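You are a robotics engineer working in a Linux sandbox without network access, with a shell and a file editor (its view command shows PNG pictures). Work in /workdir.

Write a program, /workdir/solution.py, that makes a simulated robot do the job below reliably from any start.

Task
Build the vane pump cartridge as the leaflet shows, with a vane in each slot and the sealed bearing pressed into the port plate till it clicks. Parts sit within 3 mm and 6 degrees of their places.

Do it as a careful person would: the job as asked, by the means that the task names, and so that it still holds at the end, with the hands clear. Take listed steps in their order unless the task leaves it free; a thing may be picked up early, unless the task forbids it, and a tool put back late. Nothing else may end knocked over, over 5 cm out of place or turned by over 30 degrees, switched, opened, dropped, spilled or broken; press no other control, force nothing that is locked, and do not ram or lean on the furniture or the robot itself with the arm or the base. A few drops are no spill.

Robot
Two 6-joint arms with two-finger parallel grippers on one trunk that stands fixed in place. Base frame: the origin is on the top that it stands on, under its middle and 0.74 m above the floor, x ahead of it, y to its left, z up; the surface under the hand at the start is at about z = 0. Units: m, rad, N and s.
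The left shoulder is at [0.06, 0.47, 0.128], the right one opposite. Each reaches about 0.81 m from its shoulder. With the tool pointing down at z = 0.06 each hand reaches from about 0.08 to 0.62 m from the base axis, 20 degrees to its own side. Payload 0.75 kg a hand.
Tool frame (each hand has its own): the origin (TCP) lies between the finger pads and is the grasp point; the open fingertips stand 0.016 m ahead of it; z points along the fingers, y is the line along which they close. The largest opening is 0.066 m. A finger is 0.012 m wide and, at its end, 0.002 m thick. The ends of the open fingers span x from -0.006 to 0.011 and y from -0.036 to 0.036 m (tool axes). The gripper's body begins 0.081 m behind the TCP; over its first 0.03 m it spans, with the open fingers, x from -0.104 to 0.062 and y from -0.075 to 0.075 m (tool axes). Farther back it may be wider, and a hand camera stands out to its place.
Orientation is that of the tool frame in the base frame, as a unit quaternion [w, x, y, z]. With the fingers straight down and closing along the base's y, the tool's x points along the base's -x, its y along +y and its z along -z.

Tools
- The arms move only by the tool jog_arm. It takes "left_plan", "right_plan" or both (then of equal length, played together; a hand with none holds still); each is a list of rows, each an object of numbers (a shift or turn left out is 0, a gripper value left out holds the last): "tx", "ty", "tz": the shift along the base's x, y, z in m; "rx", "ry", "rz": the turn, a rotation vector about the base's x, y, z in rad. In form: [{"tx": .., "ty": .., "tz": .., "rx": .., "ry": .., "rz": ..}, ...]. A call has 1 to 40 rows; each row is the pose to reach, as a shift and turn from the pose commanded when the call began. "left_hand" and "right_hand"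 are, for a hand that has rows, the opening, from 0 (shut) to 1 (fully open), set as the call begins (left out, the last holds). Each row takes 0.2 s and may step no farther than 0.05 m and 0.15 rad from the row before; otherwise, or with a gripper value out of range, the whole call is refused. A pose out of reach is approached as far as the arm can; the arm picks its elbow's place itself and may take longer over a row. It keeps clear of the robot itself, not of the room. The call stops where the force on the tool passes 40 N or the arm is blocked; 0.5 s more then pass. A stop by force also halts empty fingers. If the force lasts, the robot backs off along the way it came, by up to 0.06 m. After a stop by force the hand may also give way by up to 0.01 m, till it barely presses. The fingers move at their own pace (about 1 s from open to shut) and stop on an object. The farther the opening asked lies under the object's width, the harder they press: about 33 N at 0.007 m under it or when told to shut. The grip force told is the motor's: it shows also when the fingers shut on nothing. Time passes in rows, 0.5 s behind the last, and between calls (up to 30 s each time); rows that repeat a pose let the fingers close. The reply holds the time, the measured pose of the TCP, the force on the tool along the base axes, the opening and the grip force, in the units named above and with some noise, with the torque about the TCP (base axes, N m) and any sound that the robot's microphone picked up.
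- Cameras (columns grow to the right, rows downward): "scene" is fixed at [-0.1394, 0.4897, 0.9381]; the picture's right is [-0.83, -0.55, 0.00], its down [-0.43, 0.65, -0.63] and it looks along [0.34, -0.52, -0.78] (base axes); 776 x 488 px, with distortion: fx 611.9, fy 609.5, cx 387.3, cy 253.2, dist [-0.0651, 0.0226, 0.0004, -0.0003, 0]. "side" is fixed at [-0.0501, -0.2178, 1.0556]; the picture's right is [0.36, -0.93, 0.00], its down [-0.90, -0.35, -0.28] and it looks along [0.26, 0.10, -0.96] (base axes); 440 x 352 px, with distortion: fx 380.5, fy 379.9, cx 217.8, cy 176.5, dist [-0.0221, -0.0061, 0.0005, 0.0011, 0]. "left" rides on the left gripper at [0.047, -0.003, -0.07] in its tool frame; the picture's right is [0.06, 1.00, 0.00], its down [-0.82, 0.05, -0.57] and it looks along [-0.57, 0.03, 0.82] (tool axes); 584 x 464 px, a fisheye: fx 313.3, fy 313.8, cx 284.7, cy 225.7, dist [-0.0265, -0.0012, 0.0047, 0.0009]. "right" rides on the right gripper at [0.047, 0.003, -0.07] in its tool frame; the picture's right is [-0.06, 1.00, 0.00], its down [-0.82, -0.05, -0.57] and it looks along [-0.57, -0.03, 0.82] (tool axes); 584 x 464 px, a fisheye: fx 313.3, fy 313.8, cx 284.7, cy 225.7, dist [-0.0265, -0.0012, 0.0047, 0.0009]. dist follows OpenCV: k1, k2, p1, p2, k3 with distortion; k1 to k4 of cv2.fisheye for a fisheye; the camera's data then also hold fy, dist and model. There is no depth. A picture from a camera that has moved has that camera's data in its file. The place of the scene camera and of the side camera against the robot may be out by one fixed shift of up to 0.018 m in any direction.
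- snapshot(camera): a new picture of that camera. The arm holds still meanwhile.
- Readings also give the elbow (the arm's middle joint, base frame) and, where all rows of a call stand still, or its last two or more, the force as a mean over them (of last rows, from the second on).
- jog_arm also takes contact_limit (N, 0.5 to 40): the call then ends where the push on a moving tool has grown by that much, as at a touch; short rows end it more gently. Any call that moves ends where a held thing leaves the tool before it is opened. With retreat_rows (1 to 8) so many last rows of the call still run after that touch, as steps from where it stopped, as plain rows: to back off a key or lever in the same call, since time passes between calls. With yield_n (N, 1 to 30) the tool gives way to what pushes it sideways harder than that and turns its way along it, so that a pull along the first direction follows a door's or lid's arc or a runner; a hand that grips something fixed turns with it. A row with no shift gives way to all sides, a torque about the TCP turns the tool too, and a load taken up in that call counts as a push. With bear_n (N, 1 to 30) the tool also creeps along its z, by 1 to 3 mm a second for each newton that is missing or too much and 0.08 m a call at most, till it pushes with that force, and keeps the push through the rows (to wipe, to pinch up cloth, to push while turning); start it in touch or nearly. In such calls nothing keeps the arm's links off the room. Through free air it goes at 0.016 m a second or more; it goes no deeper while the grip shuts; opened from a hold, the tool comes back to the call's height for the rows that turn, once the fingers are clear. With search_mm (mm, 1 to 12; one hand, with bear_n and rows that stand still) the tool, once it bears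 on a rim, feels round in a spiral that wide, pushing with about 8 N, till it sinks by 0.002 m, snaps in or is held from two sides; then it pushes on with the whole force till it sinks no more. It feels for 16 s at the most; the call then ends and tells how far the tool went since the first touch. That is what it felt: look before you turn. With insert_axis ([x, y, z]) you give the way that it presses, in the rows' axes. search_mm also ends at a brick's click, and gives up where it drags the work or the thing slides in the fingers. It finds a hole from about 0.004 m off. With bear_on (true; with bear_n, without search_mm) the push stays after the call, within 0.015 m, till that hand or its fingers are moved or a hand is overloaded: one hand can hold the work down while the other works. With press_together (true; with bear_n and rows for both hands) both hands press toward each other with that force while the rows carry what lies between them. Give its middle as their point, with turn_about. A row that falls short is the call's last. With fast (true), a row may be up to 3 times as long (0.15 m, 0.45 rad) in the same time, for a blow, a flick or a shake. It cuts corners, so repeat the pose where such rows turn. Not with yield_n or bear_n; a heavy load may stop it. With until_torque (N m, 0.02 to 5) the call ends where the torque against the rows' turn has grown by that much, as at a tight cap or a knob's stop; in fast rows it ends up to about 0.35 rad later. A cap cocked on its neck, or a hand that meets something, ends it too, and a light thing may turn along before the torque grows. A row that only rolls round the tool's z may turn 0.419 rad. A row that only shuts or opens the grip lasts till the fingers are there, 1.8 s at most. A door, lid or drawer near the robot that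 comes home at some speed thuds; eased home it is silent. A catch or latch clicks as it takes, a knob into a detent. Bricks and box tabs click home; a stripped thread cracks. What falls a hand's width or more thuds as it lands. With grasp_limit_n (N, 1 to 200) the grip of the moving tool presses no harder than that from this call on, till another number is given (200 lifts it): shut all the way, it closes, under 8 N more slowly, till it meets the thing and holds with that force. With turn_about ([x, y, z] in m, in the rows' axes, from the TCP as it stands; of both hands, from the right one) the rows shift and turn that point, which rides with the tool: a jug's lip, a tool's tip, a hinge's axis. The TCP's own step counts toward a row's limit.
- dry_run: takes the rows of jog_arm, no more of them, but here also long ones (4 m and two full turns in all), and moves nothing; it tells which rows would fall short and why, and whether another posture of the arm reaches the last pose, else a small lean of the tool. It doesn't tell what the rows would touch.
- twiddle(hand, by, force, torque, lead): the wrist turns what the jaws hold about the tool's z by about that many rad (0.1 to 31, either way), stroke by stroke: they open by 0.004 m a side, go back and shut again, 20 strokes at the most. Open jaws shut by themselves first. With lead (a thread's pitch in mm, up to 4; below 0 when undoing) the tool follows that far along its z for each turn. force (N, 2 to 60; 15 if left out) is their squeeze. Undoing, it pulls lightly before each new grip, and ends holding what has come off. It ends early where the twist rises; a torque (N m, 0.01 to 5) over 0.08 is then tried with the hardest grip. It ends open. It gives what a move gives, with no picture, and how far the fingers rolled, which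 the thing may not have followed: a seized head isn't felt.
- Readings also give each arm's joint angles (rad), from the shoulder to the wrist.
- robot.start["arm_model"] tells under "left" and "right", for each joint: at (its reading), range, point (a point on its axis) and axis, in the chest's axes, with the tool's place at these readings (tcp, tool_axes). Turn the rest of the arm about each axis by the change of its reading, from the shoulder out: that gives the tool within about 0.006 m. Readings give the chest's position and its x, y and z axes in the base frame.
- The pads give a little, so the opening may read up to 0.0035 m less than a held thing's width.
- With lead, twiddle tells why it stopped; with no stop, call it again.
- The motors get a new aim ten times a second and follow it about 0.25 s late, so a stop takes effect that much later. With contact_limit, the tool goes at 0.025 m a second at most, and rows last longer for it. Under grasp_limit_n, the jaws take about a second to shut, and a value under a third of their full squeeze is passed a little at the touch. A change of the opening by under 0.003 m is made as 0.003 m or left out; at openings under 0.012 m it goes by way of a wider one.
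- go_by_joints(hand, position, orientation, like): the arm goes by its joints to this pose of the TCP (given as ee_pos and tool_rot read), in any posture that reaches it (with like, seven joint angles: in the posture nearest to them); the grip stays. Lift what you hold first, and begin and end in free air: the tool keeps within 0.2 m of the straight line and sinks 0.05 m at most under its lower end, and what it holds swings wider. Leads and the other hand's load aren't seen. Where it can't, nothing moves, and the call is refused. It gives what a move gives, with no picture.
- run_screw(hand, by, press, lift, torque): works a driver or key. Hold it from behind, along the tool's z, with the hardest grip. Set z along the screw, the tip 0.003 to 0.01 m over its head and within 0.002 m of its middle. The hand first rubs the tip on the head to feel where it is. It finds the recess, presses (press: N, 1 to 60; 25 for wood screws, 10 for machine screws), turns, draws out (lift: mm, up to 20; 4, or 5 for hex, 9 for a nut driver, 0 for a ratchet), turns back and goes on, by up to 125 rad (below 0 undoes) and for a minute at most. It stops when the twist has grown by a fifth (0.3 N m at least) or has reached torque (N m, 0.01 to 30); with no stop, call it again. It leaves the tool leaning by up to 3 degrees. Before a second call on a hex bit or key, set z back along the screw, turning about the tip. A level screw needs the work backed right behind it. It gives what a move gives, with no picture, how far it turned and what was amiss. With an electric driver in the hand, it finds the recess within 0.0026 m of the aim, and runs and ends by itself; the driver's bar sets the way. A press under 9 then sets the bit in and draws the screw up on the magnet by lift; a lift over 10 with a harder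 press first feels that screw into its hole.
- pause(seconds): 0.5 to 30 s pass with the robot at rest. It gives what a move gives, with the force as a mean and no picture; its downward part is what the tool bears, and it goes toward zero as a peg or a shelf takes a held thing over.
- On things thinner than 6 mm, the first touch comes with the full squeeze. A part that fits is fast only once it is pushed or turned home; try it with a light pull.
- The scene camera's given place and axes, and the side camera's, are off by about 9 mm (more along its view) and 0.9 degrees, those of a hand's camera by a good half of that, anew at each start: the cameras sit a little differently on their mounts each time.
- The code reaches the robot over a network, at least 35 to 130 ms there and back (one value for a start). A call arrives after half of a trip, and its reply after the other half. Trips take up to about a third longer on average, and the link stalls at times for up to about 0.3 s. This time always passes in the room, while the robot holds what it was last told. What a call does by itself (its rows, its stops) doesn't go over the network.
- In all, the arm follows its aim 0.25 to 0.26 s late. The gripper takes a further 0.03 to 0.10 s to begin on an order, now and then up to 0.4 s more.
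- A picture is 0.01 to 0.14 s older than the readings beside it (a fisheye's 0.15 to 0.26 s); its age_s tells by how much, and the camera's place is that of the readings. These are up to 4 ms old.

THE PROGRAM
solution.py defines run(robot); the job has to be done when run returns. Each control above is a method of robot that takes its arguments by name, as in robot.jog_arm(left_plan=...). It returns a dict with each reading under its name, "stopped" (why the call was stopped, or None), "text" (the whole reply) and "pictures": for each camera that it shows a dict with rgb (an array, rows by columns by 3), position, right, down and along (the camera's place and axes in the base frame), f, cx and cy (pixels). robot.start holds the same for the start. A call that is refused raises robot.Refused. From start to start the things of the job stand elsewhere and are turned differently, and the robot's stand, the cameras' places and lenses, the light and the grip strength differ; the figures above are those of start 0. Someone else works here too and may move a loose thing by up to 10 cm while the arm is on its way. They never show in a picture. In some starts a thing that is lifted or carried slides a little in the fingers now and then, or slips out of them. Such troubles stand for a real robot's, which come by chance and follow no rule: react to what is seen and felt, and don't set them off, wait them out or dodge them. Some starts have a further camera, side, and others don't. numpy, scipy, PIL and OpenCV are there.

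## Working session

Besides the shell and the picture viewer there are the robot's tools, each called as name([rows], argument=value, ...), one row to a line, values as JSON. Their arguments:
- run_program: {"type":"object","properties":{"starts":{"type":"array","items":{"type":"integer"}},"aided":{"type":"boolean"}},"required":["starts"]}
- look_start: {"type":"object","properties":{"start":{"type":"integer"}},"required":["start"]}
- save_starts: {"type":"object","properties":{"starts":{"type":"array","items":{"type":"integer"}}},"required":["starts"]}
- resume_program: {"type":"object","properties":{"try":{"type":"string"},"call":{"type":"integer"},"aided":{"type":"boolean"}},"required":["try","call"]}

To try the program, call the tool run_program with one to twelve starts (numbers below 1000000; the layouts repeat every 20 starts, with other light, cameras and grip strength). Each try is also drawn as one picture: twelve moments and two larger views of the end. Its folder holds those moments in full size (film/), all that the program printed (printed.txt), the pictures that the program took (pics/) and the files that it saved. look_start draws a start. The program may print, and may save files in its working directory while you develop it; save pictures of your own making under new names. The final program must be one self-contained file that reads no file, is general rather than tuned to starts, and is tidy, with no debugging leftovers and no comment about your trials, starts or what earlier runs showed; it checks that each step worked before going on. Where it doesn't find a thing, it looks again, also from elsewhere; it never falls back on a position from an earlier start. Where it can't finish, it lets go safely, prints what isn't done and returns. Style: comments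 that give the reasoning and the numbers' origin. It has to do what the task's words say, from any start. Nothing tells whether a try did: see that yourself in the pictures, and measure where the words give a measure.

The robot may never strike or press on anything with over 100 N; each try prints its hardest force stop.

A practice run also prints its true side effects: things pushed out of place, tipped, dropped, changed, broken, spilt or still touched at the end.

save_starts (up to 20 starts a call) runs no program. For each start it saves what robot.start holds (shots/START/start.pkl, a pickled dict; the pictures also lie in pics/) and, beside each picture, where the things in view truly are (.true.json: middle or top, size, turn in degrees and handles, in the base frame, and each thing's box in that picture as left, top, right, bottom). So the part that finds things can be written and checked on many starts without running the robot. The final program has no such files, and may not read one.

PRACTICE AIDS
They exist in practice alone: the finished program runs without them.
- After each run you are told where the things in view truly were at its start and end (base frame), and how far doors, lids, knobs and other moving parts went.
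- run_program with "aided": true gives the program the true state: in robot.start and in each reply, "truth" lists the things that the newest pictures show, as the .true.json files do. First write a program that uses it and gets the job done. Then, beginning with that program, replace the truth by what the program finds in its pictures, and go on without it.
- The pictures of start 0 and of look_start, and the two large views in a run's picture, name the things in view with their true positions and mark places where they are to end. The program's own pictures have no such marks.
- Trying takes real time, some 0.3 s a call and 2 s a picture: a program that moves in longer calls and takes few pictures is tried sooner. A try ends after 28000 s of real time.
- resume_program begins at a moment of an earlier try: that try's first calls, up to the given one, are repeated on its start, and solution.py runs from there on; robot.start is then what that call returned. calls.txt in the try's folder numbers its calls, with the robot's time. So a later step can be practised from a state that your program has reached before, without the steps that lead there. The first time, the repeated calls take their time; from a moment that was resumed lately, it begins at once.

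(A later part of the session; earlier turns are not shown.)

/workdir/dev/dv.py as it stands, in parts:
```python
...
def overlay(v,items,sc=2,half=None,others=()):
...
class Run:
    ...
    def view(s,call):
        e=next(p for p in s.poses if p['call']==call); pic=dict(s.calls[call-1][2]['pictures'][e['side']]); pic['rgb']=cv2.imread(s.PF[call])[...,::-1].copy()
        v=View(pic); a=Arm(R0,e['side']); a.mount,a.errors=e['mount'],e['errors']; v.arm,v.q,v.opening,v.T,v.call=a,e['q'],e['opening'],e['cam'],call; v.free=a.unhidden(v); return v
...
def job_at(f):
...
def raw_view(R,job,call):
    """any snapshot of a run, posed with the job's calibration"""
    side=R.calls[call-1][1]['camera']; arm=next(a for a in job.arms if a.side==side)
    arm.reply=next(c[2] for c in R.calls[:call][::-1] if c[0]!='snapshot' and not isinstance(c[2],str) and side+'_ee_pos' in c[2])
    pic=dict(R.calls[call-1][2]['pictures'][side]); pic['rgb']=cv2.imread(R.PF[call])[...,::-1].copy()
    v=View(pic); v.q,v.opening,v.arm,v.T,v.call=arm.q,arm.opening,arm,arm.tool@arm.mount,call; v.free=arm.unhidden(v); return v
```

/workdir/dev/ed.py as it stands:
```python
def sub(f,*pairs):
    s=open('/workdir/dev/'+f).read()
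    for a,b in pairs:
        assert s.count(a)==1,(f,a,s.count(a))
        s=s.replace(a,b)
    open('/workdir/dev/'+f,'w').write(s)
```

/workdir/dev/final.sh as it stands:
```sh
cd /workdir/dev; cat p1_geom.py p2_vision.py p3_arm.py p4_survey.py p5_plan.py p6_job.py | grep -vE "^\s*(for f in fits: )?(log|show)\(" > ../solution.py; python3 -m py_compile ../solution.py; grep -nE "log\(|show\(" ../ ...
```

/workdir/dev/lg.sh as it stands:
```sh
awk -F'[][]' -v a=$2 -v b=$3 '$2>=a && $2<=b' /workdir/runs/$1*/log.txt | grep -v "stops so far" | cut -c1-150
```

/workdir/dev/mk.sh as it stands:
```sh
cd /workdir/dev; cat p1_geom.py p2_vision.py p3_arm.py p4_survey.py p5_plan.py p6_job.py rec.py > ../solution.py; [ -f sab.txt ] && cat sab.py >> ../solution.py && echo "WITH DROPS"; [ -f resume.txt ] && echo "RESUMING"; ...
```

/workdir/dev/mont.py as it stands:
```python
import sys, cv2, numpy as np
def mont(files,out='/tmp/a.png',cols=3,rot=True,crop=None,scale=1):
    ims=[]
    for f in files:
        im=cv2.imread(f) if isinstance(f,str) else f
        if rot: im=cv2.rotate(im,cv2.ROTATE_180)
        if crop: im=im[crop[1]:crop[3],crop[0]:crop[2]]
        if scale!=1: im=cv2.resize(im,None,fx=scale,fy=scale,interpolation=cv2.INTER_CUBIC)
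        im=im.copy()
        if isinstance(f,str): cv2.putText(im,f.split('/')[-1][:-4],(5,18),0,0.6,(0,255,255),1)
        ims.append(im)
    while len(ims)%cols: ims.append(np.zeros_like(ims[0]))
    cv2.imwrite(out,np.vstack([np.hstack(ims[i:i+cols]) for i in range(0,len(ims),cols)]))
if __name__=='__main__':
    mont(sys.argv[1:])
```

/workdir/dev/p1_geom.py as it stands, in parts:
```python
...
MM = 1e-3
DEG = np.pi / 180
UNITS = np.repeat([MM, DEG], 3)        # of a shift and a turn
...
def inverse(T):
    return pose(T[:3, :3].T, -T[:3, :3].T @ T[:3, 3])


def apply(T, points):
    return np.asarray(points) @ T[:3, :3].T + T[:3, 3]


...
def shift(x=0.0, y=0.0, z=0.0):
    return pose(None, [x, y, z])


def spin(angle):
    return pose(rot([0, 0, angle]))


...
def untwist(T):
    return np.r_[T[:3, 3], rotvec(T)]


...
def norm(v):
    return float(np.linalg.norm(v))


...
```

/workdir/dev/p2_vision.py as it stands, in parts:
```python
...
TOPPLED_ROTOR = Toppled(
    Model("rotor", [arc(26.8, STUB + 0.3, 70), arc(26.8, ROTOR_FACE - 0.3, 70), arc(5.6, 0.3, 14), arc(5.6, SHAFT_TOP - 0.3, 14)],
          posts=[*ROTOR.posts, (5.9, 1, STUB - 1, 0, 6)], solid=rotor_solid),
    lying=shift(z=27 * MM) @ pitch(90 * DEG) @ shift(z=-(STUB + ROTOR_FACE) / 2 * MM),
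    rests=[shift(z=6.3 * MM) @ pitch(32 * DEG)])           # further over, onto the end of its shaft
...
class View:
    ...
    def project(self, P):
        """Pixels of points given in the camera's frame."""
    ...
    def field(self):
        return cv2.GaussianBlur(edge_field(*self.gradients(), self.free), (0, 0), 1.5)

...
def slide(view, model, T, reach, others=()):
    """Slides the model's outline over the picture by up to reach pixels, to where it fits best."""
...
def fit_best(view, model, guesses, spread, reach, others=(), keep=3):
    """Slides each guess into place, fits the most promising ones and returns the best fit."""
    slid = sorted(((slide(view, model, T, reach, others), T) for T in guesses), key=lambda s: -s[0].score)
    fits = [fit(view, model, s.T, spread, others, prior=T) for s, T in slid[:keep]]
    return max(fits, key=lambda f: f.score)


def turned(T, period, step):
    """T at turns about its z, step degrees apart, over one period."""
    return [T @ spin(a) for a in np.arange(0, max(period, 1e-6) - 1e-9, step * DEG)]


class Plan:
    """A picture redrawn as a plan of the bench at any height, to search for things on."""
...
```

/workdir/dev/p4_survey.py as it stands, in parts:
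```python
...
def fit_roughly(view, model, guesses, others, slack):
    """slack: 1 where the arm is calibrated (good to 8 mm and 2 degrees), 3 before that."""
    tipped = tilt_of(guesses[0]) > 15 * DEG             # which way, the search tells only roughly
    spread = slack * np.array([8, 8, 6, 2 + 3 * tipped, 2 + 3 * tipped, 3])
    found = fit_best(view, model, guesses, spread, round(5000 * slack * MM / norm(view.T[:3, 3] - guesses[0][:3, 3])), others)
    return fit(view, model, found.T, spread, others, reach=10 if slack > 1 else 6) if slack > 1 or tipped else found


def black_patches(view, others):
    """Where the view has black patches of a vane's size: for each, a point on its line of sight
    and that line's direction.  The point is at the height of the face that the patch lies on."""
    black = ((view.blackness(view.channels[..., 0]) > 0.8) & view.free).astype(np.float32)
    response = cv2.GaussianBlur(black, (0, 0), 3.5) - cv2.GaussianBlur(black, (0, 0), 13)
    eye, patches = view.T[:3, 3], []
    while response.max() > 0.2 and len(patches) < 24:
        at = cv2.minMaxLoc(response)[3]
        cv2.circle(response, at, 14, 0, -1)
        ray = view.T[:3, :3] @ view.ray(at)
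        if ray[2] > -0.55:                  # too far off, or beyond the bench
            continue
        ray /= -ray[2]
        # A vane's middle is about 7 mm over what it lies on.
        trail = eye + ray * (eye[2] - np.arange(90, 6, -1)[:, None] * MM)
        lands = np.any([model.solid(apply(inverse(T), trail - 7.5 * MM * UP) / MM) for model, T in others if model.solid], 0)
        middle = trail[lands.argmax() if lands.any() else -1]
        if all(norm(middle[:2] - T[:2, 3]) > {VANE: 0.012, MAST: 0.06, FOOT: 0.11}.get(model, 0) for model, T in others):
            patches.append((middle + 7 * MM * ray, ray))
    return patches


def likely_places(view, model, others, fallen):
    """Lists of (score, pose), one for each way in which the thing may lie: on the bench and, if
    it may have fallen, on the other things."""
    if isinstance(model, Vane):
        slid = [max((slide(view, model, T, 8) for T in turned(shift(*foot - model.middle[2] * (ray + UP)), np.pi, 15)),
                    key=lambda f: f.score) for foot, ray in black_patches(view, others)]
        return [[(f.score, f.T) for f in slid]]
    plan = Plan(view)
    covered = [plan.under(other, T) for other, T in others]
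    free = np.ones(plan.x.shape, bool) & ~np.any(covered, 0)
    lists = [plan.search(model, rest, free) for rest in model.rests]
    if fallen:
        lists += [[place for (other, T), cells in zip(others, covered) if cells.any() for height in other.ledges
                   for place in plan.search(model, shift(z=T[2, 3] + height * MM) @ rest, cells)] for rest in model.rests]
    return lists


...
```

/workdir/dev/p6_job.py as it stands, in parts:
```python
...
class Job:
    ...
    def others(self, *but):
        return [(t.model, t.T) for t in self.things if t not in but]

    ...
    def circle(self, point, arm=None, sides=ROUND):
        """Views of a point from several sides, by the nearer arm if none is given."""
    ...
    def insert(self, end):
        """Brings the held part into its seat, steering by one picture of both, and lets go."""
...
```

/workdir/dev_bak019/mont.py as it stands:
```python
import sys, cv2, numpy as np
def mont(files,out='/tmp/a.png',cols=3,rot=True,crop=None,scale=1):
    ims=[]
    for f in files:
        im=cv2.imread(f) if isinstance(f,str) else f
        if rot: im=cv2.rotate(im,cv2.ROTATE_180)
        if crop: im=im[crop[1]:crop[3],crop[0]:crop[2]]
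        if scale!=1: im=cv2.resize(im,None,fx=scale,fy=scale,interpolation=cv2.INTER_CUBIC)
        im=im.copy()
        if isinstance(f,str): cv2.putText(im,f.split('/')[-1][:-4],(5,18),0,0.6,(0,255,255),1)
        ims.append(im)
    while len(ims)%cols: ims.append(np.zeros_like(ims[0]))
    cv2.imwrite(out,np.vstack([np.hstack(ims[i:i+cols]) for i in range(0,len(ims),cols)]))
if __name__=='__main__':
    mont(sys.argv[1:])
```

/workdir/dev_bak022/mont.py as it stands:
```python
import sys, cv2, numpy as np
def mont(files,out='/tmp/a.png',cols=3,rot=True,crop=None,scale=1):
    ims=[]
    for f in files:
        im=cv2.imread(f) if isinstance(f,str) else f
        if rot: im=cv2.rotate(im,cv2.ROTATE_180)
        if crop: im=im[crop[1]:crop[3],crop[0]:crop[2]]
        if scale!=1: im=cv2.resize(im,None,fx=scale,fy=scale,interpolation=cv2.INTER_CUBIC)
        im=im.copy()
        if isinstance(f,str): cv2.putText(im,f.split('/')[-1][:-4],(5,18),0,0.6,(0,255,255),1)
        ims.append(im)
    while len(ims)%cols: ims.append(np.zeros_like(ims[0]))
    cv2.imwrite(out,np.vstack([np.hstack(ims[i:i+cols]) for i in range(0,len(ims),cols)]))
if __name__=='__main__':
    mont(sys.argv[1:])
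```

```bash
cd /workdir/dev; cat t53.py; cat dv.py; cat rec.py; ls ../runs/037_start84 | head -30; sh lg.sh 037_start84 80 100
```

```text
from dv import *
import dv,time
R=Run('037_start84'); job=job_at(R.d+'/state_86.pkl')
for calls in ([89,91,93],[103,105,107,109]):
    V=[raw_view(R,job,c) for c in calls]; t=time.time()
    merit,fits=search(V,TOPPLED_ROTOR,job.others(),fallen=False)
    print('==',merit,time.time()-t,fits and untwist(fits[0].T)/UNITS)
    if calls[0]==89 or merit>0: keep=fits
T=keep[0].T if keep else None
if T is not None: cv2.imwrite('/tmp/a.png',np.hstack([overlay(f.view,[(TOPPLED_ROTOR,f.T)],3,70) for f in keep]))
import pickle, json, glob, time, os
for _f in ('p1_geom','p2_vision','p3_arm','p4_survey','p5_plan','p6_job'):
    _p=f'/workdir/dev/{_f}.py'
    if os.path.exists(_p): exec(compile(open(_p).read(),_p,'exec'))
from mont import mont
log=print
show=lambda *a,**k:None
FLAT,EDGE=FLAT_VANE,EDGEWISE_VANE
np.set_printoptions(suppress=True,precision=2,linewidth=170)
def start(i): return pickle.load(open(f'/workdir/shots/{i}/start.pkl','rb'))
def truth(i):
    th={}
    for f in glob.glob(f'/workdir/shots/{i}/pics/*.true.json'):
        for t in json.load(open(f))['things']: th[(t['name'],tuple(t['centre']))]=t
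    return list(th.values())
def overlay(v,items,sc=2,half=None,others=()):
    im=cv2.resize(v.rgb[...,::-1],None,fx=sc,fy=sc,interpolation=cv2.INTER_CUBIC); U=[]
    for k,(m,T) in enumerate(items):
        P,uv,n=visible_edges(v,m,T,[o for o in list(items)+list(others) if o[1] is not T]); U.append(uv)
        for p in uv: cv2.circle(im,tuple(np.round((p+.5)*sc-.5).astype(int)),1,[(0,0,255),(255,0,255),(0,255,255),(255,255,0)][k%4],-1)
    if half:
        uv=U[0] if len(U[0]) else np.array([[292,232]]); c=np.round((uv.min(0)+uv.max(0))/2*sc).astype(int); H=half*sc
        im=cv2.copyMakeBorder(im,H,H,H,H,cv2.BORDER_CONSTANT)[c[1]:c[1]+2*H,c[0]:c[0]+2*H]
    return im
FX={0:(.24,0),3:(.24,0),5:(.24,-.1),11:(.29,-.05),13:(.24,.05),15:(.24,.1),19:(.29,.1),9:(.29,.15),12:(.29,.15),16:(.29,.15),17:(.29,.15),18:(.29,.15)}
class R0: start=None
def load(f,arm=None):
    d=pickle.load(open(f,'rb'))
    if arm is None:
        if R0.start is None: R0.start=start(0)
        arm=Arm(R0,d['side'])
    v=View(d['picture']); arm.mount=d['mount']; v.q,v.opening=d['q'],d['opening']; v.T=arm.tool_at(v.q)@arm.mount; v.free=arm.unhidden(v); v.arm=arm; return v
def bundle(build,p0,views,poses,free,rounds=(3,2,1.5),others=None):
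    """refine params 'free' of build(p) and per-view poses"""
    p=dict(p0); poses=list(poses)
    for r in rounds:
        m=build(p); data=[]
        for i,(v,T) in enumerate(zip(views,poses)):
            eye=inverse(inverse(v.T)@T)[:3,3]/MM; E=m.outline(eye)
            P,uv,n=visible_edges(v,m,T,others[i] if others else ())
            idx=np.array([np.argmin(((E[:,:3]*MM-x)**2).sum(1)) for x in P]); off,w=v.nearest_edges(uv,n,r)
            data.append((v,inverse(v.T)@T,eye,idx,n,(uv*n).sum(1)+off,w))
        def res(x):
            q=dict(p); q.update({k:p[k]+x[i] for i,k in enumerate(free)}); mm=build(q); o=len(free)
            return np.concatenate([((v.project(apply(C@twist(x[o+6*i:o+6*i+6]*np.repeat([MM,DEG],3)),mm.outline(eye)[idx,:3]*MM))*n).sum(1)-t)*w for i,(v,C,eye,idx,n,t,w) in enumerate(data)]+[x[:o]*.1])
        s=least_squares(res,np.zeros(len(free)+6*len(views)),loss='cauchy',f_scale=.5,max_nfev=8)
        p.update({k:p[k]+s.x[i] for i,k in enumerate(free)}); o=len(free)
        poses=[T@twist(s.x[o+6*i:o+6*i+6]*np.repeat([MM,DEG],3)) for i,T in enumerate(poses)]
        print('cost %.1f'%s.cost,{k:round(float(p[k]),2) for k in free})
    return p,poses
from replay import picfiles
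class Run:
    def __init__(s,name):
        s.d=glob.glob(f'/workdir/runs/{name}*')[0]; s.start,s.calls=pickle.load(open(s.d+'/rec.pkl','rb')); s.PF=picfiles(s.d); s.poses=pickle.load(open(s.d+'/poses.pkl','rb'))
        if R0.start is None: R0.start=start(0)
    def view(s,call):
        e=next(p for p in s.poses if p['call']==call); pic=dict(s.calls[call-1][2]['pictures'][e['side']]); pic['rgb']=cv2.imread(s.PF[call])[...,::-1].copy()
        v=View(pic); a=Arm(R0,e['side']); a.mount,a.errors=e['mount'],e['errors']; v.arm,v.q,v.opening,v.T,v.call=a,e['q'],e['opening'],e['cam'],call; v.free=a.unhidden(v); return v
    def items(s,call): return [(s.model(p['model']),p['T'],[(s.model(m),W) for m,W in p['others'] if m!='?']) for p in s.poses if p['call']==call]
    def model(s,m):
        if isinstance(m,str): return globals()[m]
        return Group([Thing(globals()[k],T) for k,T in m])
def job_at(f):
    d=pickle.load(open(f,'rb')); things={}
    if R0.start is None: R0.start=start(0)
    job=Job(R0)
    for k,v in d['things'].items():
        things[k]=Thing(globals()[v['model']],v['T'])
    arms={a.side:a for a in job.arms}
    unpack=lambda o:([unpack(x) for x in o] if isinstance(o,list) else things[o[1]] if isinstance(o,tuple) and o[0]=='thing' else arms[o[1]] if isinstance(o,tuple) and o[0]=='arm' else o)
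    vars(job).update({k:unpack(v) for k,v in d['job'].items()})
    for s,a in arms.items(): vars(a).update(d['arms'][s]); a.reply=d['replies'][s]
    return job
def raw_view(R,job,call):
    """any snapshot of a run, posed with the job's calibration"""
    side=R.calls[call-1][1]['camera']; arm=next(a for a in job.arms if a.side==side)
    arm.reply=next(c[2] for c in R.calls[:call][::-1] if c[0]!='snapshot' and not isinstance(c[2],str) and side+'_ee_pos' in c[2])
    pic=dict(R.calls[call-1][2]['pictures'][side]); pic['rgb']=cv2.imread(R.PF[call])[...,::-1].copy()
    v=View(pic); v.q,v.opening,v.arm,v.T,v.call=arm.q,arm.opening,arm,arm.tool@arm.mount,call; v.free=arm.unhidden(v); return v


# ---- DEV ONLY: recorder
import pickle as _pickle, time as _time, builtins as _b
np.set_printoptions(suppress=True, precision=2, linewidth=170)
_LOG = open('log.txt', 'w')
def log(*a):
    _b.print('[%d]' % len(_REC.calls), *a, file=_LOG, flush=True)
_SHOWN = []; _POSES = []
def _name(m):
    if isinstance(m, Group): return [(_name(k), T) for k, T in m.members]
    return next((k for k, v in _MODELS.items() if v is m), '?')
def show(view, model, T, others=()):
    n = getattr(view, 'call', len(_REC.calls))
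    _SHOWN.append((n, view.arm.side, visible_edges(view, model, T, others)[1].astype(np.float32)))
    _POSES.append(dict(call=n, side=view.arm.side, cam=view.T, mount=view.arm.mount, errors=view.arm.errors, q=view.q, opening=view.opening,
                       model=_name(model), T=T, others=[(_name(m), W) for m, W in others]))
def _strip(r):
    r = dict(r)
    if 'pictures' in r:
        r['pictures'] = {c: {k: v for k, v in p.items() if k != 'rgb'} for c, p in r['pictures'].items()}
    return r
class _Recorder:
    def __init__(self, robot):
        self._r = robot; self.start = robot.start; self.Refused = robot.Refused; self.calls = []
    def __getattr__(self, name):
        def call(**kw):
            try:
                r = getattr(self._r, name)(**kw)
            except self.Refused as e:
                self.calls.append((name, kw, str(e))); log('REFUSED', name, e); raise
            self.calls.append((name, kw, _strip(r)))
            odd = [k for k in r if not k.startswith(('left_', 'right_', 'chest')) and 'joints allow' not in k and k not in ('clock', 'stopped', 'text', 'pictures', 'truth', 'stops so far')]
            if name != 'snapshot' and (r.get('stopped') or odd): log('NOTE', name, r.get('stopped'), [(k, r[k]) for k in odd])
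            return r
        return call
_look = Arm.look
def _looked(self):
    v = _look(self); v.call = len(_REC.calls); return v
Arm.look = _looked
_run = run
def run(robot):
    global _REC
    _REC = _Recorder(robot)
    t = _time.process_time()
    try:
        _run(_REC)
    finally:
        log('cpu', _time.process_time() - t)
        _pickle.dump((_strip(robot.start), _REC.calls), open('rec.pkl', 'wb')); _pickle.dump(_SHOWN, open('shown.pkl', 'wb')); _pickle.dump(_POSES, open('poses.pkl', 'wb'))

# ---- DEV ONLY: states for resume_program
import os as _os
_MODELS = {k: v for k, v in globals().items() if isinstance(v, Model)}
def _save(job):
    if job.hold or not job.stack: return
    names = {id(v): k for k, v in _MODELS.items()}
    pack = lambda o: (('thing', id(o)) if isinstance(o, Thing) else ('arm', o.side) if isinstance(o, Arm) else [pack(x) for x in o] if isinstance(o, list) else o)
    things = {id(t): {**vars(t), 'model': names[id(t.model)]} for t in job.things + sum(job.missing, [])}
    _pickle.dump(dict(things=things, job={k: pack(v) for k, v in vars(job).items() if k not in ('robot', 'arms')},
                      arms={a.side: {k: v for k, v in vars(a).items() if k not in ('robot', 'reply')} for a in job.arms},
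                      replies={a.side: _strip(a.reply) for a in job.arms}), open('state_%d.pkl' % (len(_REC.calls) + _BASE), 'wb'))
def _load(job, f):
    d = _pickle.load(open(f, 'rb')); things = {}
    for k, v in d['things'].items():
        things[k] = Thing(_MODELS[v['model']], v['T']); things[k].handled = v.get('handled', False)
    arms = {a.side: a for a in job.arms}
    unpack = lambda o: ([unpack(x) for x in o] if isinstance(o, list) else things[o[1]] if isinstance(o, tuple) and o[0] == 'thing' else arms[o[1]] if isinstance(o, tuple) and o[0] == 'arm' else o)
    vars(job).update({k: unpack(v) for k, v in d['job'].items()})
    for s, a in arms.items(): vars(a).update(d['arms'][s]); a.reply = d['replies'][s]
_BASE = 0
_step = Job.step
def _saved_step(self):
    _save(self); return _step(self)
Job.step = _saved_step
if _os.path.exists('/workdir/dev/resume.txt'):
    _f = open('/workdir/dev/resume.txt').read().strip(); _BASE = int(_f.split('_')[-1][:-4])
    Job.survey = lambda self: _load(self, _f)
    _init = Arm.__init__
    def _arm_init(self, robot, side):
        real = robot.start; robot.start = _pickle.load(open('/workdir/shots/0/start.pkl', 'rb')); _init(self, robot, side); robot.start = real
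    Arm.__init__ = _arm_init
calls.txt
film
film.png
log.txt
pics
poses.pkl
printed.txt
rec.pkl
shown.pkl
solution.py
state_43.pkl
state_68.pkl
state_71.pkl
state_86.pkl
[81]  lifted 11.5 [1.8, -0.2, -10.2]
[82]   held rotor score 0.58 n 142 [ 0.22  0.21 -0.56  0.32  0.05  0.04] w 11.5 y -0.1
[83] NOTE jog_arm stopped in row 6 (left hand): the held thing left the tool; the commanded pose is now the measured one [('heard', 'thud'), ('stopped
[84] === SETBACK stopped in row 6 (left hand): the held thing left the tool; the commanded pose is now the measured one
[93]     rotor merit -0.77 [172.62 245.67 131.98] [186.54 253.42 116.91] ['0.17', '0.15', '0.11']
[93]     rotor merit -1.09 [172.62 245.67   0.  ] [171.59 256.68  -3.12] ['0.05', '0.03', '0.03']
[93]     rotor merit -0.23 [352.98  73.81   0.  ] [343.81  73.59  -1.77] ['0.30', '0.27']
[93]     rotor merit -0.67 [225.48 148.81   0.  ] [237.93 145.21  -1.73] ['0.28', '0.19', '0.07']
[93]     rotor merit -0.56 [ 72.3  318.67   0.  ] [ 67.49 328.59   1.77] ['0.13', '0.11']
[93]     rotor merit -0.30 [226.98 171.31   2.8 ] [231.43 168.6   -0.49] ['0.37', '0.37', '0.16']
[93]     rotor merit -0.11 [ 76.8  332.17   2.8 ] [ 62.83 321.62   8.01] ['0.29']
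[93]     rotor merit -0.03 [288.48 172.81   2.8 ] [290.54 171.26   9.76] ['0.40', '0.38']
[93]     rotor merit -0.07 [268.98  75.31  46.83] [269.03  71.8   44.63] ['0.33']
[93]     rotor merit -0.27 [340.98  88.81  10.83] [342.73  88.39   2.94] ['0.27', '0.26']
[93]     rotor merit -0.21 [247.98 108.31  46.83] [253.6   94.99  61.1 ] ['0.33', '0.25']
[93]     rotor merit -0.21 [339.95  84.    86.63] [330.76  97.3  111.31] ['0.30', '0.29']
[93]     rotor merit 0.28 [315.48  72.31  73.63] [306.61  71.12  79.68] ['0.64', '0.45']
[93]     rotor merit -0.14 [262.98  72.31  49.63] [261.64  65.47  46.46] ['0.26']
[100]     rotor merit -0.19 [172.62 245.67 131.98] [167.51 234.58 144.43] ['0.21']
[100]     rotor merit -1.05 [172.62 245.67   0.  ] [174.62 234.39  -2.14] ['0.07', '0.05', '0.03']
[100]     rotor merit -0.83 [352.98  73.81   0.  ] [347.5   79.45  -2.81] ['0.24', '0.21', '0.18', '0.14']
[100]     rotor merit -0.83 [376.1  -61.01   0.  ] [382.37 -74.15   5.33] ['0.46', '0.28', '0.27', '0.26']
[100]     rotor merit -0.24 [493.94  46.61   0.  ] [506.83  52.35  -3.75] ['0.33', '0.32', '0.31']
[100]     rotor merit -0.96 [226.98 171.31   2.8 ] [229.07 174.91   6.68] ['0.37', '0.11', '0.08', '0.08']
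[100]     rotor merit -0.39 [ 307.1  -154.01    2.8 ] [ 284.05 -152.63   -5.06] ['0.28', '0.27', '0.26']
[100]     rotor merit -0.37 [ 303.85 -233.65    2.8 ] [ 296.66 -235.74   -2.21] ['0.30', '0.28', '0.25']
[100]     rotor merit -0.54 [268.98  75.31  46.83] [276.06  62.28  61.05] ['0.30', '0.28', '0.24', '0.24']
[100]     rotor merit -0.90 [341.6   -7.01  83.83] [343.71 -10.22  79.77] ['0.32', '0.19', '0.19', '0.17']
[100]     rotor merit -0.05 [301.1   49.99  10.83] [300.25  55.76   4.95] ['0.35']
[100]     rotor merit -0.47 [314.6   63.49  49.63] [283.63  55.2   55.09] ['0.40', '0.34', '0.31', '0.25']
[100]     rotor merit -0.10 [289.1   40.99  13.63] [278.36  48.43  18.2 ] ['0.30']
[100]     rotor merit -0.23 [213.44  49.61  13.63] [215.01  24.26  35.59] ['0.43', '0.30', '0.24']
```

```bash
cd /workdir/dev; cat > t54.py <<'E'
from dv import *
R=Run('037_start84'); job=job_at(R.d+'/state_86.pkl')
print([ (i+1,c[1].get('camera')) for i,c in enumerate(R.calls) if c[0]=='snapshot' and i>84])
ims=[]
for c in (89,91,93,103,105,107):
    v=raw_view(R,job,c); ims.append(v.rgb[...,::-1])
cv2.imwrite('/tmp/a.png',np.vstack([np.hstack(ims[:3]),np.hstack(ims[3:])]))
E
python3 t54.py
```

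```text
[(89, 'left'), (91, 'left'), (93, 'left'), (96, 'left'), (98, 'left'), (100, 'left'), (103, 'left'), (105, 'left'), (107, 'left'), (109, 'left'), (113, 'right'), (115, 'right'), (117, 'right'), (119, 'right'), (123, 'left'), (125, 'left'), (127, 'left'), (130, 'left'), (132, 'left'), (134, 'left'), (137, 'left'), (139, 'left'), (141, 'left'), (144, 'left'), (146, 'left'), (148, 'left'), (152, 'right'), (154, 'right'), (156, 'right'), (159, 'right'), (161, 'right'), (163, 'right'), (166, 'right'), (168, 'right'), (170, 'right'), (173, 'right'), (175, 'right'), (177, 'right')]
```

View /tmp/a.png

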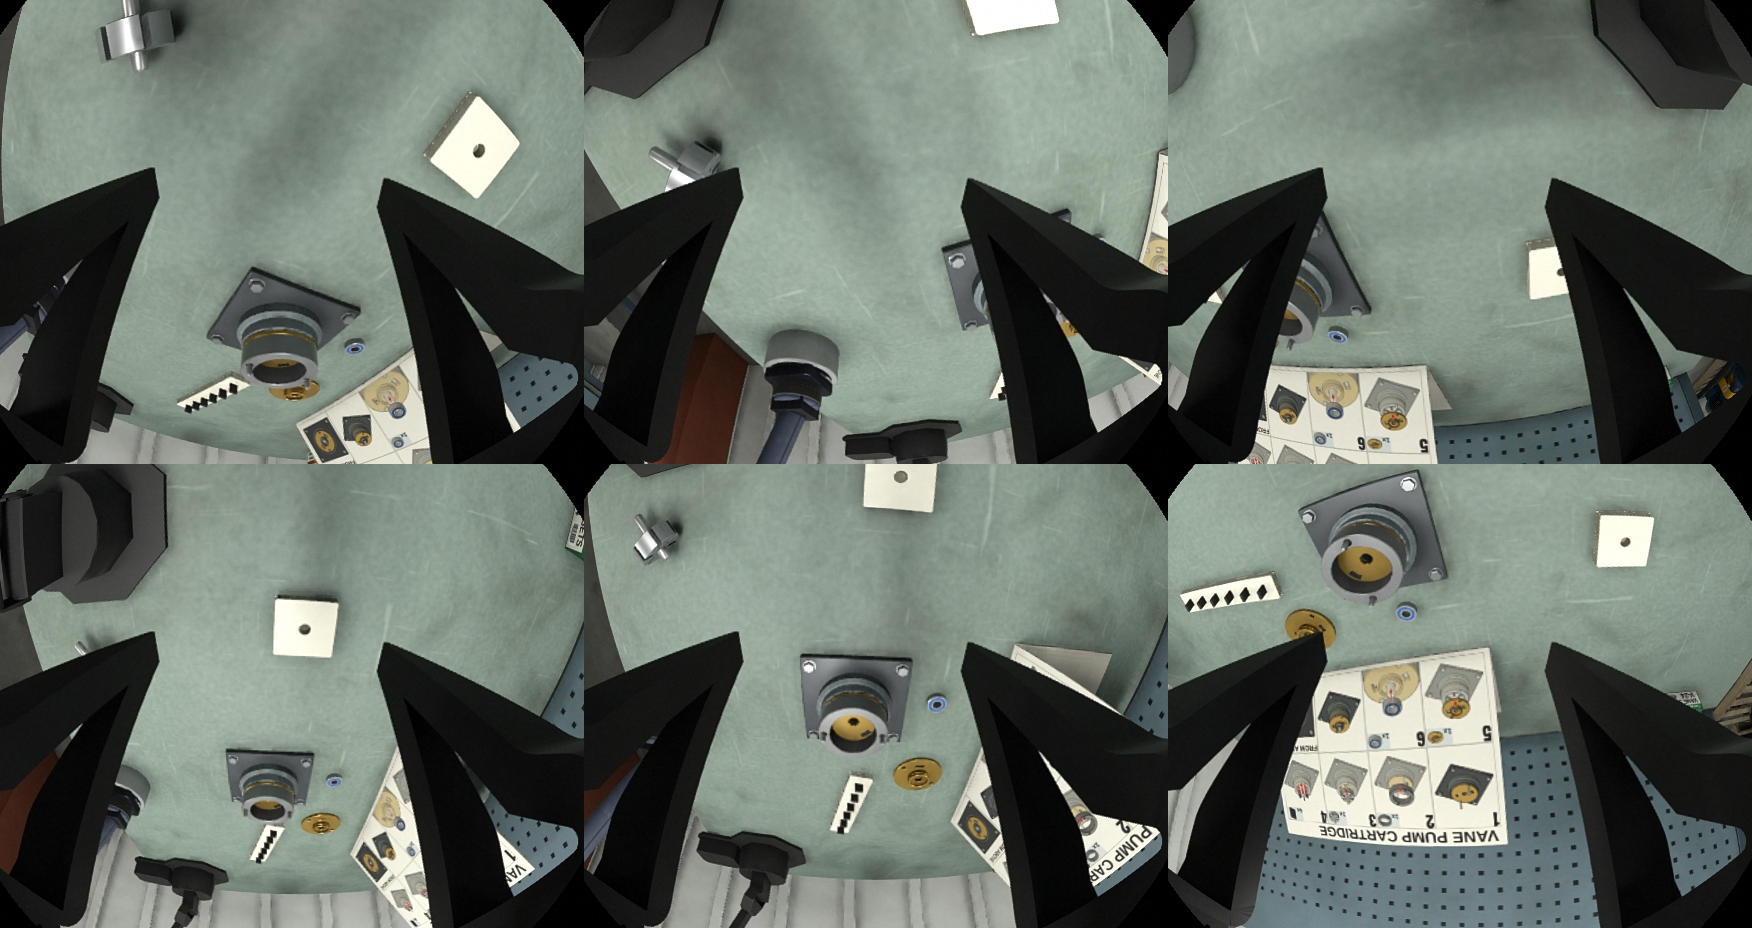

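```bash
cd /workdir/dev; cat > /tmp/e.py <<'E'
import sys; sys.path.insert(0,'/workdir/dev')
from ed import sub
sub('p4_survey.py',
('''def black_patches(view, others):''','''def peaks(view, response, least, apart, most):
    """The lines of sight, each going down by 1, to the highest peaks of a picture's response."""
    rays = []
    while response.max() > least and len(rays) < most:
        at = cv2.minMaxLoc(response)[3]
        cv2.circle(response, at, apart, 0, -1)
        ray = view.T[:3, :3] @ view.ray(at)
        if ray[2] < -0.55:                  # else it is too far off, or beyond the bench
            rays.append(ray / -ray[2])
    return rays


def busy_patches(view, others, height):
    """Where the view has many edges that no known thing accounts for: points at that height."""
    edges, eye = np.linalg.norm(view.field(), axis=2), view.T[:3, 3]
    for model, T in others:
        uv = view.project(apply(inverse(view.T) @ T, model.cloud))
        cv2.fillConvexPoly(edges, cv2.convexHull(uv.clip(-2000, 2000).astype(np.int32)), 0)
    return [eye + ray * (eye[2] - height) for ray in peaks(view, cv2.GaussianBlur(edges, (0, 0), 14), 0.15, 35, 6)]


def black_patches(view, others):'''),
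('''    while response.max() > 0.2 and len(patches) < 24:
        at = cv2.minMaxLoc(response)[3]
        cv2.circle(response, at, 14, 0, -1)
        ray = view.T[:3, :3] @ view.ray(at)
        if ray[2] > -0.55:                  # too far off, or beyond the bench
            continue
        ray /= -ray[2]
''','''    for ray in peaks(view, response, 0.2, 14, 40):
'''),
('''        return [[(f.score, f.T) for f in slid]]
    plan = Plan(view)
''','''        return [[(f.score, f.T) for f in slid]]
    if isinstance(model, Toppled):
        slid = [[max((slide(view, model, T @ rest, 20) for T in turned(shift(*point[:2]), 2 * np.pi, 15)), key=lambda f: f.score)
                 for point in busy_patches(view, others, model.middle[2])] for rest in model.rests]
        return [[(f.score, f.T) for f in some] for some in slid]
    plan = Plan(view)
'''))
E
python3 /tmp/e.py; cat > t55.py <<'E'
from dv import *
R=Run('037_start84'); job=job_at(R.d+'/state_86.pkl')
for c in (89,91,93,103,105,107):
    v=raw_view(R,job,c); t=time.time()
    print(c,[ (p/MM).round() for p in busy_patches(v,job.others(),.027)])
    for l in likely_places(v,TOPPLED_ROTOR,job.others(),True): print('   ',[(round(s,2),(untwist(T)/UNITS).round()[[0,1,2,5]]) for s,T in l])
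    print(time.time()-t)
E
python3 t55.py; python3 t53.py
```

```text
89 [array([ 40., 283.,  27.]), array([ 36., 307.,  27.]), array([ 62., 270.,  27.]), array([ 61., 297.,  27.]), array([-72., 183.,  27.]), array([ 17., 267.,  27.])]
    [(0.3, array([ 46., 288.,  -4., 120.])), (0.27, array([ 45., 307.,  -4.,  45.])), (0.18, array([ 63., 271.,  -1., 120.])), (0.21, array([ 53., 291.,   4., 120.])), (0.11, array([-78., 184.,   6.,  90.])), (0.12, array([ 27., 277.,  -7., 120.]))]
    [(0.21, array([ 54., 282.,  -1., 145.])), (0.35, array([ 38., 305.,   6.,  29.])), (0.15, array([ 59., 284.,   5., 159.])), (0.29, array([ 58., 285.,   9., 145.])), (0.35, array([ -92.,  197.,   18., -116.])), (0.17, array([ 24., 271.,   2., 131.]))]
0.6185469627380371
91 [array([ 36., 305.,  27.]), array([ 72., 300.,  27.]), array([30., 94., 27.]), array([65., 78., 27.]), array([ 59., 327.,  27.]), array([-70., 352.,  27.])]
    [(0.19, array([ 40., 285.,  -1., 120.])), (0.15, array([  59.,  306.,    9., -150.])), (0.22, array([ 9., 93., 20., 15.])), (0.14, array([ 60.,  69.,  15., 105.])), (0.13, array([ 53., 335.,   4., -30.])), (0.14, array([-70., 378.,   4., -90.]))]
    [(0.17, array([ 34., 305.,   8.,  29.])), (0.21, array([ 77., 305.,   2., 145.])), (0.2, array([  31.,   79.,   25., -145.])), (0.19, array([  51.,   71.,   27., -102.])), (0.19, array([  69.,  312.,   -0., -159.])), (0.36, array([-78., 344.,  18., 145.]))]
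0.6007421016693115
93 [array([39., 79., 27.]), array([222., 151.,  27.])]
    [(0.1, array([ 46.,  70.,   6., 165.])), (0.08, array([214., 161., -10.,  90.]))]
    [(0.17, array([ 23.,  72.,  19., -87.])), (0.24, array([230., 144.,  15.,  87.]))]
0.23339033126831055
103 [array([ 46., 328.,  27.]), array([327., 393.,  27.]), array([68., 87., 27.]), array([460., 113.,  27.]), array([290., 392.,  27.]), array([730., 428.,  27.])]
    [(0.18, array([ 51., 345., -11.,   0.])), (0.17, array([318., 374.,   4.,  90.])), (0.2, array([ 76.,  64.,  24., 105.])), (0.18, array([469., 104.,  16.,  30.])), (0.19, array([291., 385.,   2.,   0.])), (0.12, array([736., 430.,   9., -90.]))]
    [(0.19, array([  63.,  346.,  -15., -159.])), (0.22, array([314., 371.,  13., -73.])), (0.23, array([  59.,   83.,   18., -102.])), (0.23, array([ 470.,  115.,    9., -173.])), (0.21, array([305., 373.,  15., -87.])), (0.28, array([746., 411.,  36., -29.]))]
0.5339975357055664
105 [array([ 48., 282.,  27.]), array([ 86., 306.,  27.]), array([533., 173.,  27.]), array([ 94., 266.,  27.]), array([600., 165.,  27.]), array([ 40., 324.,  27.])]
    [(0.2, array([ 44., 285.,   3., 120.])), (0.19, array([ 66., 291.,  13.,   0.])), (0.15, array([ 511.,  144.,   -1., -105.])), (0.14, array([ 88., 280.,   2., 120.])), (0.16, array([601., 149.,  10., 180.])), (0.17, array([ 49., 297.,  -6., 180.]))]
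    [(0.26, array([  57.,  303.,   -3., -116.])), (0.26, array([ 80., 304.,  10., 145.])), (0.16, array([549., 206.,   7., -15.])), (0.19, array([  75.,  293.,   16., -159.])), (0.2, array([596., 151.,   9., -15.])), (0.25, array([  53.,  297.,   -2., -116.]))]
0.5713529586791992
107 [array([204., 135.,  27.]), array([495., 168.,  27.]), array([452., 110.,  27.]), array([240., 137.,  27.]), array([444.,  62.,  27.]), array([589., 166.,  27.])]
    [(0.28, array([ 206.,  123.,    3., -105.])), (0.21, array([499., 148.,   7., -90.])), (0.15, array([475., 135.,  22.,   0.])), (0.26, array([235., 119.,   2., -90.])), (0.15, array([420.,  50., -18., 120.])), (0.27, array([605., 143.,  28., -90.]))]
    [(0.23, array([ 215.,  121.,   12., -102.])), (0.18, array([496., 140.,  11., -87.])), (0.24, array([468., 134.,  21.,  -0.])), (0.21, array([229., 120.,   7., -73.])), (0.18, array([430.,  69., -11., -44.])), (0.26, array([609., 183.,  38., -15.]))]
0.5598287582397461
    rotor merit 0.47 [ 46.31 288.38  -3.79] [ 36.1  285.13  -8.13] ['0.74', '0.53']
    rotor merit -0.10 [ 9.3  93.17 20.02] [ 8.46 93.36 19.88] ['0.30']
    rotor merit -0.17 [ 62.88 270.75  -0.57] [ 64.07 273.34   0.93] ['0.34', '0.29']
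    rotor merit 0.00 [-78.38 343.68  18.28] [] []
    rotor merit 0.00 [-91.89 196.99  18.15] [] []
    rotor merit -0.10 [ 38.24 305.03   5.57] [ 31.43 303.38   6.03] ['0.30']
== 0.4714459046276298 1.6886169910430908 [ 36.1  285.13  -8.13   1.58  -1.37 123.83]
    rotor merit -0.02 [244.92 114.93   2.45] [243.89 115.08   0.4 ] ['0.45', '0.39', '0.39', '0.35']
    rotor merit -0.54 [205.83 123.07   2.62] [204.53 120.97   0.59] ['0.34', '0.26', '0.24', '0.22']
    rotor merit -0.26 [604.91 142.58  28.09] [595.4  143.49  34.58] ['0.42', '0.27', '0.25']
    rotor merit 0.00 [-88.94 114.35  15.91] [] []
    rotor merit 0.00 [745.7  410.86  35.84] [] []
    rotor merit -0.10 [ 56.92 302.54  -2.97] [ 46.45 295.72  -8.95] ['0.30']
== 0 2.7517714500427246 []
```

View /tmp/a.png

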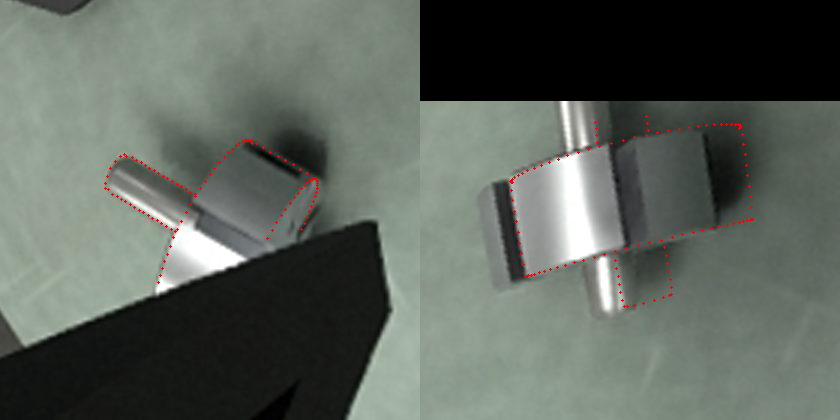

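```bash
cd /workdir/dev; sed -i 's/turned(shift(\*point\[:2\]), 2 \* np.pi, 15)/turned(shift(*point[:2]), 2 * np.pi, 6)/' p4_survey.py; python3 t53.py; echo /workdir/runs/037_start84/state_86.pkl > resume.txt; sh mk.sh
```

```text
    rotor merit 0.55 [ 41.18 284.48  -0.92] [ 36.02 284.81  -8.27] ['0.73', '0.62']
    rotor merit -0.18 [ 46.15 307.01  -4.09] [ 46.92 304.12  -8.81] ['0.22']
    rotor merit -0.08 [ 60.45 268.49   0.86] [ 61.46 268.85   5.28] ['0.32']
    rotor merit 0.00 [-79.05 340.49  18.7 ] [] []
    rotor merit 0.00 [-91.89 196.99  18.15] [] []
    rotor merit -0.10 [ 38.24 305.03   5.57] [ 31.43 303.38   6.03] ['0.30']
== 0.5518085102574161 3.827239990234375 [ 36.02 284.81  -8.27   1.38  -0.88 124.06]
    rotor merit -0.25 [208.29 115.86   4.93] [241.5  113.14   6.43] ['0.39', '0.39', '0.28', '0.28']
    rotor merit -0.02 [244.92 114.93   2.45] [243.89 115.08   0.4 ] ['0.45', '0.39', '0.39', '0.35']
    rotor merit -0.12 [590.37 167.97   1.57] [605.18 177.39   6.86] ['0.48', '0.20']
    rotor merit 0.00 [-88.24 111.15  15.3 ] [] []
    rotor merit 0.00 [745.7  410.86  35.84] [] []
    rotor merit -0.03 [ 56.88 301.38  -2.81] [ 45.32 301.52 -15.29] ['0.37']
== 0 6.135654449462891 []
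RESUMING
```

View /tmp/a.png

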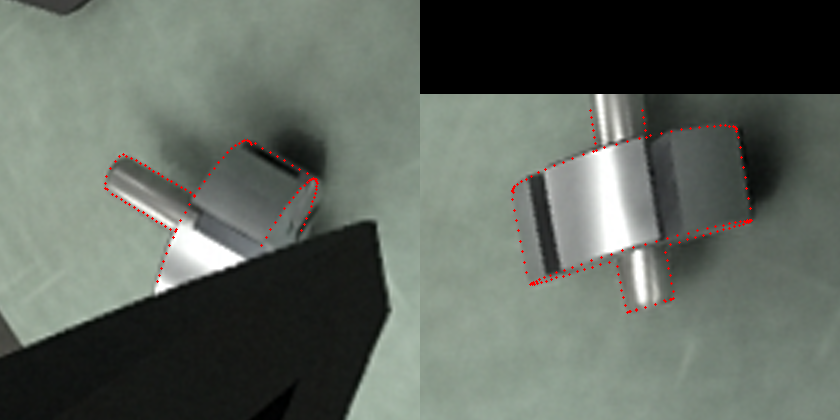

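```bash
cd /workdir/dev; cat > t56.py <<'E'
from dv import *
R=Run('037_start84'); job=job_at(R.d+'/state_86.pkl')
v=raw_view(R,job,105)
T=shift(.046,.285)@spin(124*DEG)
s=slide(v,TOPPLED_ROTOR,T,20); print(s.score,s.count,untwist(s.T)/UNITS)
f=fit_roughly(v,TOPPLED_ROTOR,[T],(),1); print(f.score,untwist(f.T)/UNITS)
e=np.linalg.norm(v.field(),axis=2)
cv2.imwrite('/tmp/a.png',np.hstack([overlay(v,[(TOPPLED_ROTOR,s.T)],5,45),overlay(v,[(TOPPLED_ROTOR,f.T)],5,45),cv2.cvtColor(cv2.resize((e[30:120,30:120]*255).astype(np.uint8),(450,450)),cv2.COLOR_GRAY2BGR)]))
for l in likely_places(v,TOPPLED_ROTOR,job.others(),True): print('   ',[(round(s,2),(untwist(T)/UNITS).round()[[0,1,2,5]]) for s,T in l])
E
python3 t56.py
```

```text
0.2373088624742296 180 [ 43.06 284.69   2.29   0.     0.   124.  ]
0.6112998633115658 [ 37.82 284.78  -6.39   0.32  -0.46 125.81]
    [(0.25, array([ 44., 285.,   3., 126.])), (0.19, array([ 66., 291.,  13.,   0.])), (0.18, array([ 512.,  143.,    0., -108.])), (0.14, array([ 88., 280.,   2., 120.])), (0.16, array([ 601.,  149.,   10., -180.])), (0.2, array([ 49., 297.,  -7., 174.]))]
    [(0.27, array([  57.,  301.,   -3., -122.])), (0.26, array([ 80., 304.,  10., 145.])), (0.17, array([544., 173.,  15.,  93.])), (0.2, array([  75.,  294.,   15., -139.])), (0.2, array([595., 150.,   9., -12.])), (0.27, array([  52.,  298.,   -1., -111.]))]
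```

View /tmp/a.png

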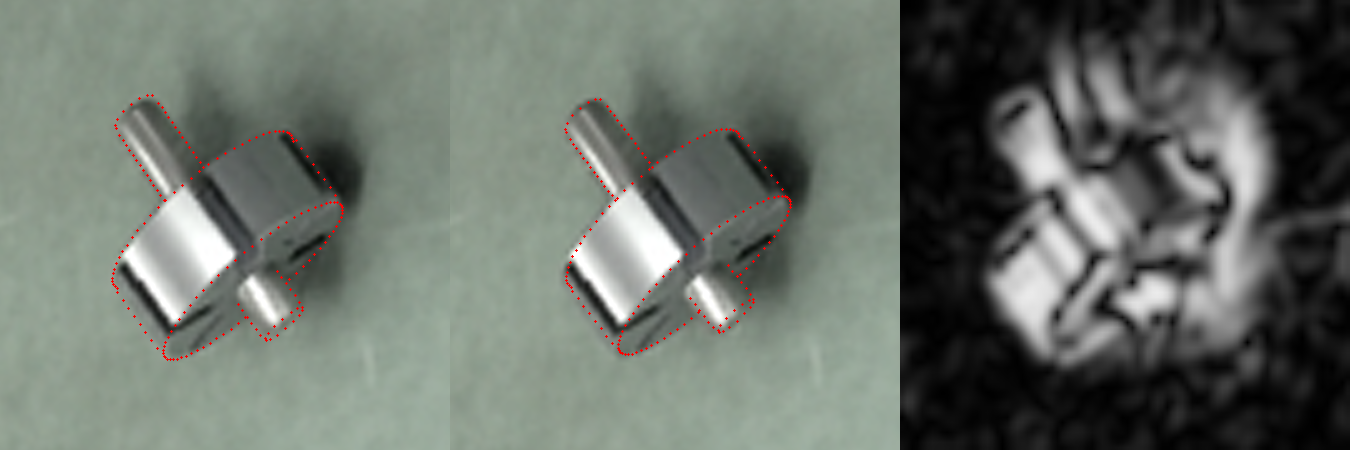

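```bash
cd /workdir/dev; cat > /tmp/e.py <<'E'
import sys; sys.path.insert(0,'/workdir/dev')
from ed import sub
sub('p4_survey.py',
('''        slid = [[max((slide(view, model, T @ rest, 20) for T in turned(shift(*point[:2]), 2 * np.pi, 6)), key=lambda f: f.score)
                 for point in busy_patches(view, others, model.middle[2])] for rest in model.rests]
        return [[(f.score, f.T) for f in some] for some in slid]
''','''        fits = [fit_best(view, model, [T @ rest for T in turned(shift(*point[:2]), 2 * np.pi, 6)], (15, 15, 6, 2, 2, 4), 20)
                for point in busy_patches(view, others, model.middle[2]) for rest in model.rests]
        return [[(f.score, f.T) for f in fits if f.count > 80]]
'''))
E
python3 /tmp/e.py; python3 t55.py; python3 t53.py;  sh mk.sh
```

```text
89 [array([ 40., 283.,  27.]), array([ 36., 307.,  27.]), array([ 62., 270.,  27.]), array([ 61., 297.,  27.]), array([-72., 183.,  27.]), array([ 17., 267.,  27.])]
    [(0.62, array([ 40., 284.,  -3., 125.])), (0.39, array([ 44., 280.,  13.,  34.])), (0.32, array([ 46., 306.,  -6.,  39.])), (0.42, array([ 38., 303.,   0.,  26.])), (0.34, array([ 65., 274.,   2., 123.])), (0.25, array([ 57., 282.,  -2., 156.])), (0.53, array([ 47., 291.,  -3., 123.])), (0.32, array([ 57., 284.,   6., 142.])), (0.32, array([ 31., 278.,   1., 123.])), (0.29, array([ 24., 272.,  -0., 134.]))]
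1.8971054553985596
91 [array([ 36., 305.,  27.]), array([ 72., 300.,  27.]), array([30., 94., 27.]), array([65., 78., 27.]), array([ 59., 327.,  27.]), array([-70., 352.,  27.])]
    [(0.72, array([ 36., 285.,  -8., 124.])), (0.38, array([ 56., 297.,   3., -97.])), (0.28, array([  52.,  307.,   -1., -150.])), (0.23, array([ 81., 303.,   6., 151.])), (0.29, array([ 2., 87., 15., 15.])), (0.46, array([  33.,   81.,   28., -129.])), (0.23, array([ 53.,  57.,   7., 110.])), (0.46, array([  53.,   69.,   28., -112.])), (0.2, array([ 60., 338.,   9.,   1.])), (0.22, array([ 65., 336.,   6., 165.]))]
1.9110968112945557
93 [array([39., 79., 27.]), array([222., 151.,  27.])]
    [(0.15, array([ 30.,  96.,  -1., -64.])), (0.2, array([216., 140.,   0., -83.])), (0.38, array([234., 143.,  10.,  88.]))]
0.6584517955780029
103 [array([ 46., 328.,  27.]), array([327., 393.,  27.]), array([68., 87., 27.]), array([460., 113.,  27.]), array([290., 392.,  27.]), array([730., 428.,  27.])]
    [(0.2, array([ 55., 349.,   1.,   2.])), (0.23, array([314., 373.,   4., -95.])), (0.27, array([318., 367.,  -2., -79.])), (0.3, array([ 52.,  61.,   9., 101.])), (0.32, array([  52.,   74.,   12., -105.])), (0.64, array([495., 109.,  12., -67.])), (0.31, array([290., 383.,  -3.,   0.])), (0.25, array([306., 366.,  -3., -89.])), (0.2, array([747., 430.,   3., -95.]))]
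1.6475768089294434
105 [array([ 48., 282.,  27.]), array([ 86., 306.,  27.]), array([533., 173.,  27.]), array([ 94., 266.,  27.]), array([600., 165.,  27.]), array([ 40., 324.,  27.])]
    [(0.62, array([ 37., 285.,  -8., 126.])), (0.41, array([ 43., 285.,   9.,  43.])), (0.33, array([ 52., 290.,  -1., 173.])), (0.34, array([ 53., 297.,   2., -98.])), (0.43, array([ 504.,  144.,   -4., -109.])), (0.38, array([545., 175.,   8.,  90.])), (0.26, array([ 82., 273.,  -1., 107.])), (0.29, array([  61.,  293.,    1., -144.])), (0.29, array([ 608.,  145.,    4., -175.])), (0.34, array([597., 150.,   8., -17.])), (0.29, array([ 55., 296.,   2., 179.])), (0.38, array([  54.,  296.,    0., -106.]))]
1.8417768478393555
107 [array([204., 135.,  27.]), array([495., 168.,  27.]), array([452., 110.,  27.]), array([240., 137.,  27.]), array([444.,  62.,  27.]), array([589., 166.,  27.])]
    [(0.36, array([213., 116.,   2., -91.])), (0.48, array([502., 146.,   1., -92.])), (0.41, array([511., 139.,  -2., -82.])), (0.3, array([498., 132.,   4.,  -3.])), (0.39, array([467., 133.,  22.,   1.])), (0.46, array([235., 113.,  -1., -89.])), (0.41, array([231., 115.,  -3., -73.])), (0.34, array([470.,  73.,  -2.,  64.])), (0.33, array([476.,  48.,  18., -16.])), (0.4, array([632., 142.,  10.,  88.])), (0.27, array([587., 184.,  44.,  -4.]))]
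1.6953094005584717
    rotor merit 0.42 [ 35.81 284.98  -8.32] [ 35.84 285.08  -8.31] ['0.74', '0.48']
    rotor merit 0.08 [32.61 81.49 28.22] [34.16 82.85 29.09] ['0.48']
    rotor merit 0.06 [53.47 68.94 27.8 ] [54.14 69.95 28.68] ['0.46']
== 0.41784208319664673 4.285815238952637 [ 35.84 285.08  -8.31   1.78  -1.14 123.79]
    rotor merit -0.03 [495.47 109.19  11.5 ] [494.21  97.66  29.06] ['0.44', '0.32']
    rotor merit 0.21 [ 36.82 284.65  -7.94] [ 34.51 284.4  -11.29] ['0.61']
    rotor merit -0.08 [501.96 145.62   1.05] [502.47 151.77   3.27] ['0.40', '0.37', '0.36']
== 0.21307824954755228 7.10893440246582 [ 34.51 284.4  -11.29   0.23  -0.29 126.55]
RESUMING
```

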